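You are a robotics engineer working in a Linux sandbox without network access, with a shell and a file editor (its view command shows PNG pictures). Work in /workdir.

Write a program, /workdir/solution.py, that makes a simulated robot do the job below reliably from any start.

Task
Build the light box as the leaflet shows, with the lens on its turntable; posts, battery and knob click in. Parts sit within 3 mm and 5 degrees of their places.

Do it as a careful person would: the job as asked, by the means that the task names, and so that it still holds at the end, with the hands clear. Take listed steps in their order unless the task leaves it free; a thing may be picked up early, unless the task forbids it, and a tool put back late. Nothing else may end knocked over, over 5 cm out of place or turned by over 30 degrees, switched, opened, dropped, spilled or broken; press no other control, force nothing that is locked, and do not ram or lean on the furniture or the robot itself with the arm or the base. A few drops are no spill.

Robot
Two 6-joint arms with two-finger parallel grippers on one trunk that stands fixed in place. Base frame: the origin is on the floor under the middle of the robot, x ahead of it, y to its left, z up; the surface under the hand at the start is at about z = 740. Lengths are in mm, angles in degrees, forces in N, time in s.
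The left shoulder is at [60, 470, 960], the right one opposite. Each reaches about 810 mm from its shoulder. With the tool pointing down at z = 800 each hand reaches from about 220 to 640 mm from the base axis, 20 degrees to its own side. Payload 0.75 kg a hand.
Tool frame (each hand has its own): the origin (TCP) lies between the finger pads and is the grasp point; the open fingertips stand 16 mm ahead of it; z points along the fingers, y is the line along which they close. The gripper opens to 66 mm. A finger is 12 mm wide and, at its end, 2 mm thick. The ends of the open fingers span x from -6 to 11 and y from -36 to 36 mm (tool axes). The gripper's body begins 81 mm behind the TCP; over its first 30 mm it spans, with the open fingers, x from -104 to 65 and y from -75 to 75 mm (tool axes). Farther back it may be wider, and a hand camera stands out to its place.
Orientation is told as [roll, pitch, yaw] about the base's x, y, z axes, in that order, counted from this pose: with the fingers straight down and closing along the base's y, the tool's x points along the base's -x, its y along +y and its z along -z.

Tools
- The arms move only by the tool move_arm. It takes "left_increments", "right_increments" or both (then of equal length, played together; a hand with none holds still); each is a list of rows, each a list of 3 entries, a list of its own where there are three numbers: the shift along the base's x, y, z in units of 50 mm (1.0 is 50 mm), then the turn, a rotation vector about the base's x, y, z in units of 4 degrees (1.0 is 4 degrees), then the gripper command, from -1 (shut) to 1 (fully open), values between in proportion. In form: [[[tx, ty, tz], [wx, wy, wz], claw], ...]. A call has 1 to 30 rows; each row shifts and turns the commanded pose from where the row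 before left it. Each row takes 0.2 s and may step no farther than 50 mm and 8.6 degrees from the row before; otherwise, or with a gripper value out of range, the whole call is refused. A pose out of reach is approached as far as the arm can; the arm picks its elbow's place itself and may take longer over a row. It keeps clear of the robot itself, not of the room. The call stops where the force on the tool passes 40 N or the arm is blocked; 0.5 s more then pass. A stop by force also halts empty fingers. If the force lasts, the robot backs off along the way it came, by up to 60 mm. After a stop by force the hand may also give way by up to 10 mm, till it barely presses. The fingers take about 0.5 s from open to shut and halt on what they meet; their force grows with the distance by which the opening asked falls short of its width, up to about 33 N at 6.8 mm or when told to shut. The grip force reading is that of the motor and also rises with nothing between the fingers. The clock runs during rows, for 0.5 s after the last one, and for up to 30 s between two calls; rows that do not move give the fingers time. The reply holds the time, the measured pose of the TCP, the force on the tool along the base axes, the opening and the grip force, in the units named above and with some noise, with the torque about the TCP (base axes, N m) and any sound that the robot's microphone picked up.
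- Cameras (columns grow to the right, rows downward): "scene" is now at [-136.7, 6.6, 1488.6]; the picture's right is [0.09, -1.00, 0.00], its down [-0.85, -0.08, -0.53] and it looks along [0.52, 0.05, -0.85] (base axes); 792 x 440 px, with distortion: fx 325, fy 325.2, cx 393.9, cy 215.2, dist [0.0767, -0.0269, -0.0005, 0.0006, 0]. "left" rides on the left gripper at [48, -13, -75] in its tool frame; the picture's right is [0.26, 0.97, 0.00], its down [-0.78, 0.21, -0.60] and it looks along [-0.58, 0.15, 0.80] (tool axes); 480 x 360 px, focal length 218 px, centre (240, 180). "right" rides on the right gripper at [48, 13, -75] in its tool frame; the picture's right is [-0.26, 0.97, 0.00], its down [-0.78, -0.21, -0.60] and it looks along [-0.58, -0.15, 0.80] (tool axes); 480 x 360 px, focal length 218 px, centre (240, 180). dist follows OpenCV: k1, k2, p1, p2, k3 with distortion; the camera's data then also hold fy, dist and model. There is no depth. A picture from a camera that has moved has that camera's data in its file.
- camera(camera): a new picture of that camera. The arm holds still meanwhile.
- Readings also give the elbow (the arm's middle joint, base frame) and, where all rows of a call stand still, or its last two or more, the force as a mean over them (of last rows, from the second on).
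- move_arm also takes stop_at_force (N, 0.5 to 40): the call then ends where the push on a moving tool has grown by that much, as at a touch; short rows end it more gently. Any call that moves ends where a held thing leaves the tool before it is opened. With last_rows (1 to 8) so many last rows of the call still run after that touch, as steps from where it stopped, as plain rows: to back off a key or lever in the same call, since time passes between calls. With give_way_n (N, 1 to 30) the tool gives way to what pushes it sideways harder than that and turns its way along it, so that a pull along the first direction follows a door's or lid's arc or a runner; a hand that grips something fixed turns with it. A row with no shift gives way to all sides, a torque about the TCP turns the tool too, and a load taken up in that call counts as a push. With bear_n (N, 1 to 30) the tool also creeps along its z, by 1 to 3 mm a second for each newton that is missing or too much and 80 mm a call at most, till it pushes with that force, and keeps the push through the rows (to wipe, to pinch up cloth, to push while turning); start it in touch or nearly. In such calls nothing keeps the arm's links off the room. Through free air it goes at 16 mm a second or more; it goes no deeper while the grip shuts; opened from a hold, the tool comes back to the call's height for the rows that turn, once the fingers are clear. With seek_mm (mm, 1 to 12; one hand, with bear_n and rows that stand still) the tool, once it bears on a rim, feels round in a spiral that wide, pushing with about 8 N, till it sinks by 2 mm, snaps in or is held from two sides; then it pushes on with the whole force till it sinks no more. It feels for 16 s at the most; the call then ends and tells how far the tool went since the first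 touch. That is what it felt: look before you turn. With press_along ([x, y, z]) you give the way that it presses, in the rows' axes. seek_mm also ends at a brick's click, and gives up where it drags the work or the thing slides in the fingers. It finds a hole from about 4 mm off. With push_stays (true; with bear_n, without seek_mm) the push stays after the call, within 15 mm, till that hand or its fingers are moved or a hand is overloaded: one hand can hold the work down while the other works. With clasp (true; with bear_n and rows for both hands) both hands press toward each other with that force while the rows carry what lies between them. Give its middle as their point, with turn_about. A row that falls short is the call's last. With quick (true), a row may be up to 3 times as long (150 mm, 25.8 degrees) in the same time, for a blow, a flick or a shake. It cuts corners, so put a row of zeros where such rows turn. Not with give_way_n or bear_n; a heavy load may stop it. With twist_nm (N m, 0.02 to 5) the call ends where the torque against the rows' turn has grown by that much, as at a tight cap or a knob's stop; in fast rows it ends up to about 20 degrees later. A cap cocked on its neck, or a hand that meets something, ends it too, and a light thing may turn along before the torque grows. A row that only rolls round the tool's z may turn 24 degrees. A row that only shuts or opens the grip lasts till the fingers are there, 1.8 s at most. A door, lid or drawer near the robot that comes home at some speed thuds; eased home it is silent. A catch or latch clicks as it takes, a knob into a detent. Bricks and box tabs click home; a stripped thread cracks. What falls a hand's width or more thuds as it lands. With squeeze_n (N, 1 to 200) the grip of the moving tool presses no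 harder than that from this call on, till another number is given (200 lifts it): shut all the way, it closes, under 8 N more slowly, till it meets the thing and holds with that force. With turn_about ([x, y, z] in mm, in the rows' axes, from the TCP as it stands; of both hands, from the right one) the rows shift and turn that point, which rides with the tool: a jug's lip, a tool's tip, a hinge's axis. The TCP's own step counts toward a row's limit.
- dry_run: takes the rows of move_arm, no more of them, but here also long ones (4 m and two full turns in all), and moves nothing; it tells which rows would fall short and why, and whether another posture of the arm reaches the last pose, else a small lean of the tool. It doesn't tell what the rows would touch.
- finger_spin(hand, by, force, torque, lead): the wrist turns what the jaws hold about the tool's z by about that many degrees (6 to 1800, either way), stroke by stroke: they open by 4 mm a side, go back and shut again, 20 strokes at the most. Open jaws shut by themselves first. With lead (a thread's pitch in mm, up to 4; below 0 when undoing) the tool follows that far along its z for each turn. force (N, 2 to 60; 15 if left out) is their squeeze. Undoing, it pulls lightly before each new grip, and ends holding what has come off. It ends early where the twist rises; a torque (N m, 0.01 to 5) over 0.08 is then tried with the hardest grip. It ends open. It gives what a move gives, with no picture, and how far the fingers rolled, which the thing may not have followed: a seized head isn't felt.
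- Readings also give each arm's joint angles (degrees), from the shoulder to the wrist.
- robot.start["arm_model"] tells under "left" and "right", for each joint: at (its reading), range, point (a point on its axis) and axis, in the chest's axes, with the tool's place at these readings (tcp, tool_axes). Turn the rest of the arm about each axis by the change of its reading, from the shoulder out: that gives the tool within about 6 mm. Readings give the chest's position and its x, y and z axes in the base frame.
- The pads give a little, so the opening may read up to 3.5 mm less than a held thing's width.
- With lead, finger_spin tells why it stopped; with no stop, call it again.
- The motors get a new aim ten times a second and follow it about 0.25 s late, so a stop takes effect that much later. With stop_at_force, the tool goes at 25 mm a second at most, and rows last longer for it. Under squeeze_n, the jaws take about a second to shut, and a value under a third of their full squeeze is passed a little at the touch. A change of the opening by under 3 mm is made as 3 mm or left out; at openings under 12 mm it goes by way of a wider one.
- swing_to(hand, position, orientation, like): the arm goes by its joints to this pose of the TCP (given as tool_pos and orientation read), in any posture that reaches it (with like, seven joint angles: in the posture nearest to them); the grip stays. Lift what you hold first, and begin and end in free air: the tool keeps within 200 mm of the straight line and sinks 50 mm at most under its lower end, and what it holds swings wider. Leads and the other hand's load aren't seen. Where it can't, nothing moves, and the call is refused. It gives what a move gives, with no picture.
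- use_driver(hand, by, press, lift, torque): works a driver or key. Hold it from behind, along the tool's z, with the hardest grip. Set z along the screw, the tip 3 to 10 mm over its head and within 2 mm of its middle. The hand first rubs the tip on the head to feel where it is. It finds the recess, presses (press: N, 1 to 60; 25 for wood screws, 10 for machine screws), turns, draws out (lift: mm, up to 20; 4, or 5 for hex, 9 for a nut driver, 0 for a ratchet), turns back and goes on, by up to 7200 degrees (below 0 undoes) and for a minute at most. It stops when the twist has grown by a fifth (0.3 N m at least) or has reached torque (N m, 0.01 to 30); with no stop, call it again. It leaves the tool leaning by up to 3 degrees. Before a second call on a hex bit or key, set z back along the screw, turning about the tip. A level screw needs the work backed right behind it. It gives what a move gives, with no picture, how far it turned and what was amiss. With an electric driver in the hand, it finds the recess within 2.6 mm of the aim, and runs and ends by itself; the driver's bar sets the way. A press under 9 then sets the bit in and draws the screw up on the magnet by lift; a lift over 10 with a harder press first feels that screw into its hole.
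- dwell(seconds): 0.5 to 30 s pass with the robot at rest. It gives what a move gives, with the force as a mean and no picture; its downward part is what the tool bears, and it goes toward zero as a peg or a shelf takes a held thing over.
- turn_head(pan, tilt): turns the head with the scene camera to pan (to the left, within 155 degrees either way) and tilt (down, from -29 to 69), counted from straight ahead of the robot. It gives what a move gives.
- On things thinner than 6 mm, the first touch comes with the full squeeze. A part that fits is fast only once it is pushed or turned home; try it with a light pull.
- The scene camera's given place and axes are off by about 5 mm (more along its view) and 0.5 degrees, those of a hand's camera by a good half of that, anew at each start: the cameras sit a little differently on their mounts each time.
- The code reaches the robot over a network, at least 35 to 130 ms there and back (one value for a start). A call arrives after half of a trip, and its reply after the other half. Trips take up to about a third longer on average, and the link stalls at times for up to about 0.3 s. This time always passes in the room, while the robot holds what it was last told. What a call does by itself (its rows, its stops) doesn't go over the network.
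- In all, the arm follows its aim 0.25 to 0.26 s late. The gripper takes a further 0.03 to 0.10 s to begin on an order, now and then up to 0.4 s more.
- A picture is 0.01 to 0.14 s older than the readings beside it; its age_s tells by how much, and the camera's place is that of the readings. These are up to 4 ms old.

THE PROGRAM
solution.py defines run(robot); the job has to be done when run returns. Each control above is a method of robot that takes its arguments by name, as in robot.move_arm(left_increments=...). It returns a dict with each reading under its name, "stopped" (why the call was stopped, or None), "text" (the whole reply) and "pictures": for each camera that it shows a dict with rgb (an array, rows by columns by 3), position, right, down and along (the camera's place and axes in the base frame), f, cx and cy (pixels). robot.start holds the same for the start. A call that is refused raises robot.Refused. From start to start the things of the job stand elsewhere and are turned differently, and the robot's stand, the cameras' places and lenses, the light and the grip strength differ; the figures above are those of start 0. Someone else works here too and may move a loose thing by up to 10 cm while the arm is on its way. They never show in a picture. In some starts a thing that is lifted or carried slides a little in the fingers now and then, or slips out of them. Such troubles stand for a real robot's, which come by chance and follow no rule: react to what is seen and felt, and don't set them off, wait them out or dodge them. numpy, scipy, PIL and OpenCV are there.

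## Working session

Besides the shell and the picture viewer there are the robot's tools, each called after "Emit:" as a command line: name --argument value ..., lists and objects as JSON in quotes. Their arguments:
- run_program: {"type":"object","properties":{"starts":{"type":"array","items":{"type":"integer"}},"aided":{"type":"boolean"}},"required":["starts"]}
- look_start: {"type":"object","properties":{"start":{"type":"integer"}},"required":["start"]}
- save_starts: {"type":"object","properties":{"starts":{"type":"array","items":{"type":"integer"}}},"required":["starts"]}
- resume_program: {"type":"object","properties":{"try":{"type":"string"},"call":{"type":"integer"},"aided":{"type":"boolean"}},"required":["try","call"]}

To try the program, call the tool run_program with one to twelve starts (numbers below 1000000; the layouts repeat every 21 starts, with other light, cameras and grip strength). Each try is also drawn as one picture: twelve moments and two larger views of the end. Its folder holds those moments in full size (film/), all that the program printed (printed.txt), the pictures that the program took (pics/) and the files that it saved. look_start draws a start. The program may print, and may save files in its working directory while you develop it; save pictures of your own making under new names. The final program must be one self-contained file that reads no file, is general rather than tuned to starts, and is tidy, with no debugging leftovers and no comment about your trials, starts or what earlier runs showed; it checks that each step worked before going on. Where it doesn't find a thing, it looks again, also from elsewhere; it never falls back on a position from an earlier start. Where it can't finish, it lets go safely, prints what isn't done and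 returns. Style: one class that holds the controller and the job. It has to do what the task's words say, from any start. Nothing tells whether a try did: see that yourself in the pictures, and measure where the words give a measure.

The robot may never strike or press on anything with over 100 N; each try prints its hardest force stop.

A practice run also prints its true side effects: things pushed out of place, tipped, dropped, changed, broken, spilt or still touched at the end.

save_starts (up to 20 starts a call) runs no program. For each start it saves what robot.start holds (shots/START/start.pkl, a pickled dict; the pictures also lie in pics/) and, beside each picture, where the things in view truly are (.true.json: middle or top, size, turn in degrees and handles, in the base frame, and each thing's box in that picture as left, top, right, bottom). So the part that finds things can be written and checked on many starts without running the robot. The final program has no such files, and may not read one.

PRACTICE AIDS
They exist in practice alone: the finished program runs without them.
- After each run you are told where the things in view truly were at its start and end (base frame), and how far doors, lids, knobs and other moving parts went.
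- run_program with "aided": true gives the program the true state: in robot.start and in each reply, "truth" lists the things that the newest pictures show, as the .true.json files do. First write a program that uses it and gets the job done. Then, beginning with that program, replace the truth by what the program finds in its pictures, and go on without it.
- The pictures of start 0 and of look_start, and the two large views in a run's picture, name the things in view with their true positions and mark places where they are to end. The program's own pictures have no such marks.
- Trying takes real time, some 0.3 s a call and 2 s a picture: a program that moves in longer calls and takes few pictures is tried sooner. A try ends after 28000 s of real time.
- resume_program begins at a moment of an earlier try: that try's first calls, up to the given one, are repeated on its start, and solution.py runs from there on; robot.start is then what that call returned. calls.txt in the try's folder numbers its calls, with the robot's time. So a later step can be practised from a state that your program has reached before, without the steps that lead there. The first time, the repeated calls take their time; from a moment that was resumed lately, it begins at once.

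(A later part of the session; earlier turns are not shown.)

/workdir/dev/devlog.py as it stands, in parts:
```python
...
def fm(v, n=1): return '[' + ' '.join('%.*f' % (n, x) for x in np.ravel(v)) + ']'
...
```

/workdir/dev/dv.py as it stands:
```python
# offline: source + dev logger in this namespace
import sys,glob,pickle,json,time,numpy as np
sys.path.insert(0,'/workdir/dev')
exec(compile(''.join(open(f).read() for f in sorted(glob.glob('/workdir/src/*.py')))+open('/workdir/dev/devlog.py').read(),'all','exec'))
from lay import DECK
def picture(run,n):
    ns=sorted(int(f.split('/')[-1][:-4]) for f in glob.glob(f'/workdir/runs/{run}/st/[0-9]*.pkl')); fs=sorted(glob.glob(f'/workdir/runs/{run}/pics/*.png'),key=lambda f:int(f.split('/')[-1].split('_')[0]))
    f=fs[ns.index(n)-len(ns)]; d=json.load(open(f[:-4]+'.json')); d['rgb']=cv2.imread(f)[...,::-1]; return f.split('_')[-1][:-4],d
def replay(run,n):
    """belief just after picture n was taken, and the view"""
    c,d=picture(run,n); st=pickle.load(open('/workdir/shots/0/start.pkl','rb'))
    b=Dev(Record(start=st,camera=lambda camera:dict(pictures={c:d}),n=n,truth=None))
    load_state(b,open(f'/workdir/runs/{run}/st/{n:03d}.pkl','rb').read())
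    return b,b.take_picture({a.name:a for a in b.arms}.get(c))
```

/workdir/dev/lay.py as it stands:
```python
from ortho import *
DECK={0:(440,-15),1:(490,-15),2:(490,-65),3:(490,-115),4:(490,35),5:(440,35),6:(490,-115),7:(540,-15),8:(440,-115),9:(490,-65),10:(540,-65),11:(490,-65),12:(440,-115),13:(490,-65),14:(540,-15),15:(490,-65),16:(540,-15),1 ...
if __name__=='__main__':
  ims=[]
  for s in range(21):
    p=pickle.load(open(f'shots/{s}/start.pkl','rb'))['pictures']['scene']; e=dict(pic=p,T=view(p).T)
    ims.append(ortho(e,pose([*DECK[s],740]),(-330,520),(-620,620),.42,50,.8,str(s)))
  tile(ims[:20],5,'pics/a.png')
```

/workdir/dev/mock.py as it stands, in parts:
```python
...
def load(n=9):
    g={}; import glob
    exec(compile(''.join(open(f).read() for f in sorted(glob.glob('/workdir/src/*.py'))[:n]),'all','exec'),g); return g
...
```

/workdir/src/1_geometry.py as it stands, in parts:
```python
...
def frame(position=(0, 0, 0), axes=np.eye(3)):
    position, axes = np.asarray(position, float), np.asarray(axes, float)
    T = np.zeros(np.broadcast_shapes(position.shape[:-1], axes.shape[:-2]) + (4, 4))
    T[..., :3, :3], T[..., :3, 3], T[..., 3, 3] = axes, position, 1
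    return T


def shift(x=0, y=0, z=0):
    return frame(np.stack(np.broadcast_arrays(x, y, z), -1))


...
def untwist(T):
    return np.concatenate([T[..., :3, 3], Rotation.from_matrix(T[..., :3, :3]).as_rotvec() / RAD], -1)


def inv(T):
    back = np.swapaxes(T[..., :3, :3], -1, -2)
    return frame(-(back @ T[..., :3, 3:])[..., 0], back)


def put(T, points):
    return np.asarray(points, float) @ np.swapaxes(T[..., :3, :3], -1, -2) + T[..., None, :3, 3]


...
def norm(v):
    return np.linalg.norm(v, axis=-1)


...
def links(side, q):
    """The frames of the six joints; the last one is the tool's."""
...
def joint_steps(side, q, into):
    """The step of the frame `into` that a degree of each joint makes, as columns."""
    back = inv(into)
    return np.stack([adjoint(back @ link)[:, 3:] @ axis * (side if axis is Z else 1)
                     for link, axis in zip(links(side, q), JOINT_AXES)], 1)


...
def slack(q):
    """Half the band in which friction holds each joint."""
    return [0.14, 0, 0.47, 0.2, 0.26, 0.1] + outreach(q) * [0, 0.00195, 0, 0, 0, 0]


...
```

```bash
cd /workdir/dev; export OMP_NUM_THREADS=1 OPENBLAS_NUM_THREADS=1; cat > cr5.py <<'E'
from dv import *
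D=pickle.load(open('/tmp/D.pkl','rb'))
# free sequences: travel then slide/creep w/o load (picks)
S=[]
for name in sorted({d['name'] for d in D}):
  for side in (1,-1):
    L=[d for d in D if d['name']==name and d['side']==side]
    for i,d in enumerate(L):
        if d['c2']=='travel' and not d['load'] and not d['stop']:
            s=[d]
            for e in L[i+1:]:
                if e['c2'] in('slide','creep') and not e['stop']: s.append(e)
                else: break
            if len(s)>2: S.append(s)
pickle.dump(S,open('/tmp/S.pkl','wb')); print(len(S),sum(len(s) for s in S))
for s in S[10:22]:
    print(s[0]['name'],s[0]['n'],fm(s[0]['read'],0))
    l0=s[0]['cmd'][-1]-s[0]['read']; print('   last',fm(s[0]['cmd'][-2]-s[0]['cmd'][-4],1))
    for p,d in zip(s,s[1:]): print('  %.1f'%(d['t']-p['t']),len(d['cmd'])-1,'do',fm(d['cmd'][-1]-d['cmd'][0],2),'dq',fm(d['read']-p['read'],2),'dlead',fm(d['cmd'][-1]-d['read']-l0,2))
E
python3 cr5.py | sed 's/-0.00/0/g; s/0\.00/0/g; s/\b0\././g'
```

```text
75 314
014_start1 116 [51 47 58 3 68 1]
   last [-.2 2.6 .2 1.4 -1.1 1.7]
  1.7 4 do [.46 1.71 -1.85 -.72 -.42 .37] dq [.25 2.01 -1.54 -.45 -.07 .42] dlead [.22 -.29 -.31 -.27 -.35 -.04]
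  1.2 3 do [-.34 .87 -.04 .50 -.59 -.25] dq [0 1.10 -.61 .14 -.10 -.15] dlead [-.12 -.53 .25 .10 -.84 -.14]
  1.6 5 do [-.05 2.30 1.35 -.02 -3.06 .10] dq [-.07 2.16 1.45 .17 -3.21 -.06] dlead [-.10 -.38 .15 -.09 -.69 .02]
014_start1 130 [52 52 49 3 80 31]
   last [-.0 1.9 1.6 .2 -2.4 2.4]
  1.7 4 do [.35 -2.46 2.90 -.51 -2.56 -.43] dq [.07 -.53 2.79 -.28 -2.55 -.08] dlead [.27 -1.94 .11 -.23 -.02 -.35]
  1.2 3 do [-.29 3.13 .29 .54 -.94 -.14] dq [.02 .99 1.22 .31 -1.33 -.31] dlead [-.04 .20 -.83 0 .37 -.17]
  1.2 3 do [-.03 0 0 -.47 -.40 .29] dq [-.09 .08 -.06 -.22 -.58 -.05] dlead [.02 .12 -.76 -.25 .54 .17]
  1.5 4 do [.31 1.64 .68 .46 -2.27 .12] dq [.13 1.61 .61 .12 -2.27 .01] dlead [.19 .15 -.69 .09 .54 .27]
014_start1 173 [53 32 89 3 38 0]
   last [-.3 2.9 .3 1.0 -3.6 -.0]
  1.7 4 do [-.20 2.43 -1.86 -1.27 -2.07 .91] dq [-.34 2.21 -1.03 -.68 -2.77 .30] dlead [.14 .23 -.84 -.59 .70 .60]
  1.2 3 do [.40 1.49 -.64 -.07 -.02 .40] dq [.12 1.38 -.30 -.19 .10 .57] dlead [.42 .33 -1.17 -.48 .58 .43]
  1.6 5 do [0 3.96 -2.59 .01 -1.47 -.01] dq [.08 4.07 -2.66 .04 -.92 .03] dlead [.34 .21 -1.11 -.50 .03 .40]
014_start1 183 [53 32 89 3 37 0]
   last [-.0 -1.2 2.2 .1 -3.5 -.1]
  1.7 4 do [.38 4.74 -2.53 -.92 -.75 .79] dq [.02 2.87 -1.34 -1.02 -.82 .74] dlead [.35 1.87 -1.19 .10 .07 .05]
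  1.2 3 do [.05 1.23 -.74 .81 -.58 -.36] dq [.17 1.31 -.81 .64 -.41 -.18] dlead [.23 1.80 -1.12 .28 -.10 -.13]
  1.6 5 do [-.35 3.83 -2.40 -.51 -1.56 .04] dq [-.16 3.98 -2.69 0 -1.29 -.18] dlead [.04 1.64 -.83 -.23 -.37 .09]
014_start1 193 [53 32 89 2 38 1]
   last [.2 -1.5 2.7 -.4 -3.3 .6]
  1.7 4 do [.05 4.68 -2.36 .46 -1.01 -.06] dq [-.02 2.78 -1.24 .21 -.95 -.11] dlead [.06 1.90 -1.13 .25 -.06 .04]
  1.2 3 do [.06 1.26 -.71 -.56 -.67 .08] dq [.16 1.32 -.65 -.73 -.86 .43] dlead [-.04 1.83 -1.18 .42 .12 -.31]
  1.6 5 do [-.35 3.83 -2.44 .74 -1.38 -.44] dq [-.13 3.77 -2.09 .99 -1.68 -.88] dlead [-.25 1.89 -1.54 .16 .42 .13]
014_start12 25 [55 30 78 20 53 -45]
   last [2.5 2.9 1.1 .9 -3.2 -1.4]
  1.6 4 do [-.54 1.56 .54 2.15 -2.28 -4.64] dq [-.15 1.75 .52 1.96 -2.28 -4.41] dlead [-.39 -.18 .02 .19 -.01 -.23]
  1.2 3 do [.48 .95 -1.46 .24 -.58 -.18] dq [.11 .88 -.68 .30 -.59 -.07] dlead [-.02 -.12 -.76 .14 .01 -.34]
  1.6 5 do [.86 3.50 -1.88 .22 -1.67 .03] dq [.78 3.65 -1.90 .60 -1.60 -.56] dlead [.06 -.26 -.74 -.25 -.06 .25]
014_start12 54 [57 37 70 26 47 -48]
   last [1.0 1.0 -1.1 3.0 -.1 -5.2]
  2.0 6 do [-.99 3.46 -4.69 2.71 3.72 -5.94] dq [-.68 3.43 -4.72 2.80 3.63 -5.84] dlead [-.31 .03 .03 -.09 .08 -.10]
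  1.1 3 do [.60 1.33 -1.11 -.65 -.69 .52] dq [.18 1.06 -.86 -.43 -.37 .18] dlead [.10 .30 -.22 -.31 -.24 .24]
  1.6 5 do [1.04 4.09 -3.71 -.19 -.65 .91] dq [1.25 4.03 -3.59 -.40 -.68 1.13] dlead [-.10 .36 -.35 -.10 -.21 .01]
014_start12 81 [59 46 59 31 44 -49]
   last [-1.2 2.8 .5 7.9 -2.9 -12.0]
  1.5 4 do [-.80 2.45 -3.30 4.14 2.08 -6.23] dq [-1.04 2.07 -1.57 5.07 1.30 -7.44] dlead [.24 .38 -1.74 -.93 .78 1.21]
  1.2 3 do [.82 1.96 -2.71 -1.72 .40 2.05] dq [.61 1.89 -2.28 -1.08 .12 1.37] dlead [.45 .45 -2.17 -1.57 1.06 1.88]
  1.6 5 do [.96 5.28 -7.15 -1.85 .96 2.91] dq [1.16 5.49 -7.55 -2.38 .79 3.34] dlead [.25 .24 -1.78 -1.04 1.23 1.45]
014_start12 153 [32 15 68 41 96 98]
   last [.3 2.6 1.3 -.6 -1.1 -.4]
  1.6 4 do [.19 -1.83 3.33 1.81 -2.00 -2.32] dq [.03 -.34 2.99 1.36 -1.76 -1.95] dlead [.17 -1.49 .34 .46 -.24 -.37]
  1.2 3 do [.84 1.88 1.37 .12 -1.59 -.62] dq [.79 .63 1.16 .32 -1.61 -.94] dlead [.22 -.24 .56 .26 -.22 -.04]
  1.6 5 do [2.27 .01 3.09 -.44 -3.84 -.56] dq [2.38 -.14 3.36 -.32 -3.72 -.58] dlead [.11 -.08 .29 .14 -.35 -.02]
014_start12 111 [57 36 75 -25 106 -31]
   last [-.5 -.4 .5 .4 1.3 -3.1]
  1.5 4 do [-.16 -.13 4.10 -.81 -3.72 1.35] dq [-.01 -.70 4.94 -.24 -3.57 1.21] dlead [-.16 .56 -.84 -.57 -.15 .15]
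  1.2 3 do [-.50 .01 1.25 -.22 -1.24 .23] dq [-.59 -.05 .82 -.30 -1.03 -.02] dlead [-.06 .63 -.40 -.50 -.37 .40]
  1.6 5 do [-1.10 -.48 5.15 -.42 -4.43 1.10] dq [-1.17 -.39 4.73 -.46 -4.16 .78] dlead [.02 .54 .02 -.46 -.63 .72]
014_start12 141 [49 34 68 -19 64 55]
   last [-1.0 1.4 -.5 .9 -.1 5.0]
  1.6 4 do [.33 1.15 1.33 -.98 -1.14 .83] dq [.06 1.04 .87 -.62 -1.42 .53] dlead [.27 .11 .46 -.36 .27 .30]
  1.3 3 do [-.55 .85 -1.28 -.06 -.65 .26] dq [-.07 1.02 -.73 -.50 -.21 .72] dlead [-.21 -.06 -.09 .08 -.17 -.17]
  1.6 5 do [-.87 2.61 -.27 .01 -2.61 -.36] dq [-.88 2.59 -.08 -.05 -2.76 -.03] dlead [-.19 -.04 -.28 .14 -.01 -.49]
014_start17 20 [52 22 92 25 45 -51]
   last [1.1 4.0 2.0 2.4 -5.7 -4.7]
  1.5 4 do [-.55 3.08 -3.41 2.21 1.58 -5.41] dq [.04 3.21 -2.72 1.88 1.56 -4.75] dlead [-.59 -.14 -.69 .32 .02 -.66]
  1.2 3 do [.37 1.01 -.17 .40 -1.63 -.51] dq [-.04 1.04 -.21 .69 -1.29 -1.04] dlead [-.19 -.16 -.64 .04 -.31 -.13]
  1.6 5 do [1.01 3.30 -1.24 .47 -2.15 .02] dq [1.11 3.11 -.99 .58 -2.34 -.30] dlead [-.28 .03 -.88 -.08 -.13 .20]
```

```bash
cd /workdir/dev; export OMP_NUM_THREADS=1 OPENBLAS_NUM_THREADS=1; cat > cr6.py <<'E'
from dv import *
S=pickle.load(open('/tmp/S.pkl','rb'))
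def play(cmd,s):
    q=cmd[0].copy()
    out=[]
    for c in cmd: q=np.clip(q,c-s,c+s); out.append(c-q)
    return np.array(out)
rows=[]
for s in S:
    cmd=np.vstack([d['cmd'] for d in s]); ends=np.cumsum([len(d['cmd']) for d in s])-1
    L=play(cmd,slack(s[0]['read']))[ends]
    for k in range(1,len(s)):
        d,p=s[k],s[k-1]
        dl=(d['cmd'][-1]-d['read'])-(p['cmd'][-1]-p['read'])
        J=joint_steps(d['side'],d['read'],frame(links(d['side'],d['read'])[-1][:3,3]))
        res=dl-(L[k]-L[k-1])
        rows.append(np.r_[k,len(d['cmd'])-1,dl,L[k]-L[k-1],J@res,d['cmd'][-1]-d['cmd'][0],d['cmd'][-2]-d['cmd'][-3],p['cmd'][-2]-p['cmd'][-3],d['t']-p['t']])
R=np.array(rows); R=R[R[:,0]>1]
dl,dL,cart,do,v,vp=(R[:,2+6*i:8+6*i] for i in range(6))
print('raw res',fm((dl-dL).std(0),2),'cart',fm(cart.std(0),2)); print(np.round(np.corrcoef((dl-dL).T),2)); print(np.round(np.corrcoef(cart.T),2))
for j in range(6):
    A=np.c_[dL,np.ones(len(R)),(v-vp)[:,j]]; a=np.linalg.lstsq(A,dl[:,j],rcond=None)[0]; print(j+1,fm(a,2),'%.2f'%np.std(dl[:,j]-A@a))
E
python3 cr6.py
```

```text
raw res [0.10 0.21 0.41 0.24 0.29 0.26] cart [1.21 1.11 1.51 0.25 0.25 0.17]
[[ 1.   -0.09  0.01 -0.33  0.01  0.41]
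 [-0.09  1.   -0.68 -0.05  0.62  0.03]
 [ 0.01 -0.68  1.    0.06 -0.67 -0.1 ]
 [-0.33 -0.05  0.06  1.   -0.04 -0.62]
 [ 0.01  0.62 -0.67 -0.04  1.    0.14]
 [ 0.41  0.03 -0.1  -0.62  0.14  1.  ]]
[[ 1.    0.31  0.56  0.25 -0.65  0.08]
 [ 0.31  1.    0.25  0.66 -0.29  0.02]
 [ 0.56  0.25  1.    0.28 -0.64  0.04]
 [ 0.25  0.66  0.28  1.   -0.26 -0.05]
 [-0.65 -0.29 -0.64 -0.26  1.   -0.15]
 [ 0.08  0.02  0.04 -0.05 -0.15  1.  ]]
1 [0.87 -0.01 0.01 -0.06 -0.03 0.04 -0.01 0.06] 0.09
2 [0.29 0.81 0.10 0.03 0.19 -0.04 0.02 0.12] 0.19
3 [-0.23 -0.11 0.29 0.06 -0.11 0.12 -0.03 0.25] 0.34
4 [0.17 0.02 -0.03 0.54 0.10 0.32 0.01 0.16] 0.20
5 [0.05 0.06 0.11 -0.10 0.71 0.11 0.03 0.13] 0.28
6 [-0.09 0.05 0.02 -0.04 -0.08 0.59 -0.01 0.11] 0.25
```

```bash
cd /workdir/dev; export OMP_NUM_THREADS=1 OPENBLAS_NUM_THREADS=1; cat > cr7.py <<'E'
from dv import *
D=pickle.load(open('/tmp/D.pkl','rb'))
def play(cmd,s):
    q=cmd[0].copy(); out=[]
    for c in cmd: q=np.clip(q,c-s,c+s); out.append(c-q)
    return np.array(out)
rows=[]
for name in sorted({d['name'] for d in D}):
  for side in (1,-1):
    L=[d for d in D if d['name']==name and d['side']==side]
    for i in range(3,len(L)):
        d,p=L[i],L[i-1]
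        if d['stop'] or p['stop'] or d['c1']!='follow' or p['c1']!='follow' or d['t']-p['t']>0.2*len(d['cmd'])+1.2: continue
        if d['load'] and norm(d['F'])>7: continue
        s=L[i-3:i+1]; cmd=np.vstack([e['cmd'] for e in s]); ends=np.cumsum([len(e['cmd']) for e in s])-1
        P=play(cmd,slack(d['read'])*[.87,.85,.7,.8,.8,1])[ends]
        dl=(d['cmd'][-1]-d['read'])-(p['cmd'][-1]-p['read'])
        T=links(side,d['read'])[-1]; J=joint_steps(side,d['read'],T@shift(z=-200))
        res=dl-(P[-1]-P[-2]); Jw=joint_steps(side,d['read'],frame(put(T,[[0,0,-200]])[0]))
        step=untwist(inv(d['T'][0])@d['T'][-1]); pstep=untwist(inv(p['T'][0])@p['T'][-1])
        rows.append(np.r_[norm(step[:3]),norm(step[3:]),norm(pstep[:3]),len(d['cmd'])-1,res,Jw@res,d['load'] is not None])
R=np.array(rows); print(len(R))
for lo,hi in((0,2),(2,5),(5,10),(10,20),(20,40),(40,100),(100,999)):
    k=(R[:,0]>lo)&(R[:,0]<=hi)&(R[:,2]<30)
    print(lo,hi,k.sum(),'rows%.0f'%R[k,3].mean(),'joint',fm(1.48*np.median(np.abs(R[k,4:10]),0),2),'wrist',fm(1.48*np.median(np.abs(R[k,10:16]),0),2))
E
python3 cr7.py
```

```text
977
0 2 65 rows3 joint [0.05 0.06 0.13 0.14 0.13 0.21] wrist [0.29 0.45 0.65 0.14 0.16 0.13]
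2 5 165 rows3 joint [0.07 0.13 0.20 0.19 0.26 0.25] wrist [0.46 0.66 1.36 0.20 0.20 0.16]
5 10 150 rows3 joint [0.08 0.17 0.22 0.23 0.23 0.31] wrist [0.57 0.70 1.33 0.19 0.22 0.19]
10 20 57 rows3 joint [0.06 0.23 0.29 0.22 0.27 0.27] wrist [0.89 0.68 1.46 0.15 0.17 0.22]
20 40 147 rows4 joint [0.09 0.25 0.40 0.22 0.29 0.26] wrist [1.06 0.82 0.94 0.20 0.23 0.20]
40 100 16 rows6 joint [0.10 0.63 1.15 0.37 0.66 0.51] wrist [2.02 1.00 1.95 0.37 0.31 0.34]
100 999 4 rows22 joint [0.23 0.36 0.96 1.03 0.35 1.06] wrist [0.71 2.83 4.45 0.58 1.24 0.58]
```

```bash
cd /workdir; cp -r src /tmp/src_014; grep -n "self.deck\|ground(\|settled(\|DECK_SOLIDS\|self.table" src/*.py | cut -c1-170
```

```text
src/2_kit.py:15:DECK_SOLIDS = np.array([
src/2_kit.py:122:def ground(points):
src/2_kit.py:124:    solids = DECK_SOLIDS[DECK_SOLIDS[:, 6] == 0]
src/2_kit.py:140:def settled(sort, T):
src/2_kit.py:146:    rise, along_x, along_y = linprog([1, 0, 0], -np.c_[np.ones(len(points)), lever], points[:, 2] - ground(points),
src/2_kit.py:149:    uneven = np.ptp(ground(points[:, None] + grid([-4, 4], [-4, 4], [0]))) > 0
src/4_belief.py:55:        self.deck = self.new_node("deck", None, frame(), FIXED, edges=DECK_EDGES, solids=DECK_SOLIDS)
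src/4_belief.py:56:        self.table = None
src/4_belief.py:87:        part = self.new_node(sort.name, self.deck, T, spread, kind=sort, edges=sort.edges, solids=sort.solids,
src/4_belief.py:131:            A = (self.influence(part, foot) - self.influence(self.deck, foot))[:2]
src/4_belief.py:171:        self.doubt(self.deck, [0.15, 0.15, 0.001, 0.001, 0.001, 0.03])
src/4_belief.py:172:        view.met = [self.fit(view, body) for body in (self.deck,) + bodies][1:]
src/4_belief.py:211:        if body.parent is None or body.parent is self.deck:
src/4_belief.py:263:        for T, solids in placed + [(self.world(self.deck), DECK_SOLIDS[2:] * [1, 1, 0, 1, 1, 0, 1] + [0, 0, -8, 0, 0, 12, 0])]:
src/4_belief.py:277:        to_camera = inv(self.world(view.camera)) @ self.world(self.deck)
src/4_belief.py:278:        spots = np.c_[spots, ground(spots)]
src/5_planning.py:4:        placed = [(self.world(body), body.solids) for body in self.parts + [self.deck] if body is not but]
src/5_planning.py:5:        leaflet = [] if self.table is None else [(self.table @ LEAFLET[0], LEAFLET[1])]
src/5_planning.py:116:        goal = self.world(self.deck) @ place
src/5_planning.py:122:        sort, room, deck = part.kind, self.room(part), self.world(self.deck)
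src/5_planning.py:127:        poses = deck @ each(frame(np.c_[spots, ground(spots)]), lying)
src/5_planning.py:227:        deck, plans = self.deck.T, []
src/5_planning.py:231:            self.deck.T = T
src/7_job.py:8:        self.table = self.deck.T
src/7_job.py:18:        before, cov = self.deck.T, self.cov.copy()
src/7_job.py:25:            self.deck.T = poses[(np.clip(inside - outside, -20, 14) + inside / 25).mean(1).argmax()]
src/7_job.py:26:            self.doubt(self.deck, [8, 8, 1.5, 0.05, 0.05, 2], anew=True)
src/7_job.py:27:            if self.fit(view, self.deck, 0.6):
src/7_job.py:29:        self.deck.T, self.cov = before, cov
src/7_job.py:36:            spot = self.viewpoint(arm, put(self.deck.T, DECK_EDGES[::6, :3] + Z), unlike=sides, nearest=nearest, margin=50)
src/7_job.py:42:            good += self.fit(view, self.deck, 0.6) > 0
src/7_job.py:55:        return part.parent is self.deck and (ground(put(part.T, part.kind.balls[:, :3])) == TABLE_TOP).any()
src/7_job.py:65:        T, uneven = settled(sort, T)
src/7_job.py:110:            patch[:, 2] = ground(patch) + 10
src/7_job.py:111:            if view := self.inspect(put(self.deck.T, patch), nearest=170):
src/7_job.py:160:        if part.parent is self.deck:
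src/7_job.py:165:        if not self.look(arm, part).met[0] and part.parent is self.deck and part.place is None:
src/7_job.py:197:        self.hang(part, self.deck, spread, frame(self.world(part)[:3, 3]))
src/7_job.py:242:            way = np.r_[goal - self.deck.T[:2, 3], 0]
src/7_job.py:248:            before = self.deck.T
src/7_job.py:256:            if norm((self.deck.T - before)[:2, 3]) < 3:
src/7_job.py:267:            self.deck.T = frame(max(norm(gone) - free, 0) * unit(gone)) @ self.deck.T
src/7_job.py:268:            self.doubt(self.deck, [3, 3, 0.1, 0.02, 0.02, 1.5])
src/7_job.py:287:        middle = put(self.deck.T, [BOARD_MIDDLE])[0]
src/7_job.py:288:        point = middle - unit(way) * (BOARD_MIDDLE[0] + 120) / (unit(way) @ self.deck.T[:3, 0]) - 11 * Z
src/7_job.py:290:        self.bring_tips(plan, 0, self.deck)
src/7_job.py:302:        self.look(plan.arm, *[body] * (body is not self.deck))
src/7_job.py:308:        goal = np.minimum(self.table[:2, 3], [HANDY_DECK, np.inf])
src/7_job.py:328:            return (put(inv(self.deck.T @ place) @ self.world(part), sort.feet) - sort.feet)[:, 2].max()
src/7_job.py:353:        self.doubt(self.deck, [0.7, 0.7, 0.01, 0.01, 0.01, 0.2])
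src/7_job.py:369:        turn = min(sort.turns, key=lambda turn: norm(untwist(inv(self.deck.T @ place @ turn @ inv(part.T)) @ grip)))
src/7_job.py:372:            return shift(z=height) @ self.deck.T @ place @ turn @ inv(part.T)
src/7_job.py:391:            self.doubt(self.deck, [0.7, 0.7, 0.01, 0.01, 0.01, 0.15])
src/7_job.py:444:            cost, tool = self.access(arm, sort, self.deck.T @ place, grip[None], arm.width, sort.entry + 14,
src/7_job.py:469:                self.hang(part, self.deck, FIXED, frame())
src/7_job.py:496:            view = self.inspect(put(self.deck.T, grid([-95, 0, 95], [-85, 0, 85], [80, 170])), *lying, sides=sides, nearest=240)
src/7_job.py:510:                self.set_down(arm, self.deck.T @ arm.load.origin)
src/7_job.py:521:            self.persist(self.move_board, self.table[:2, 3], tries=3)
```

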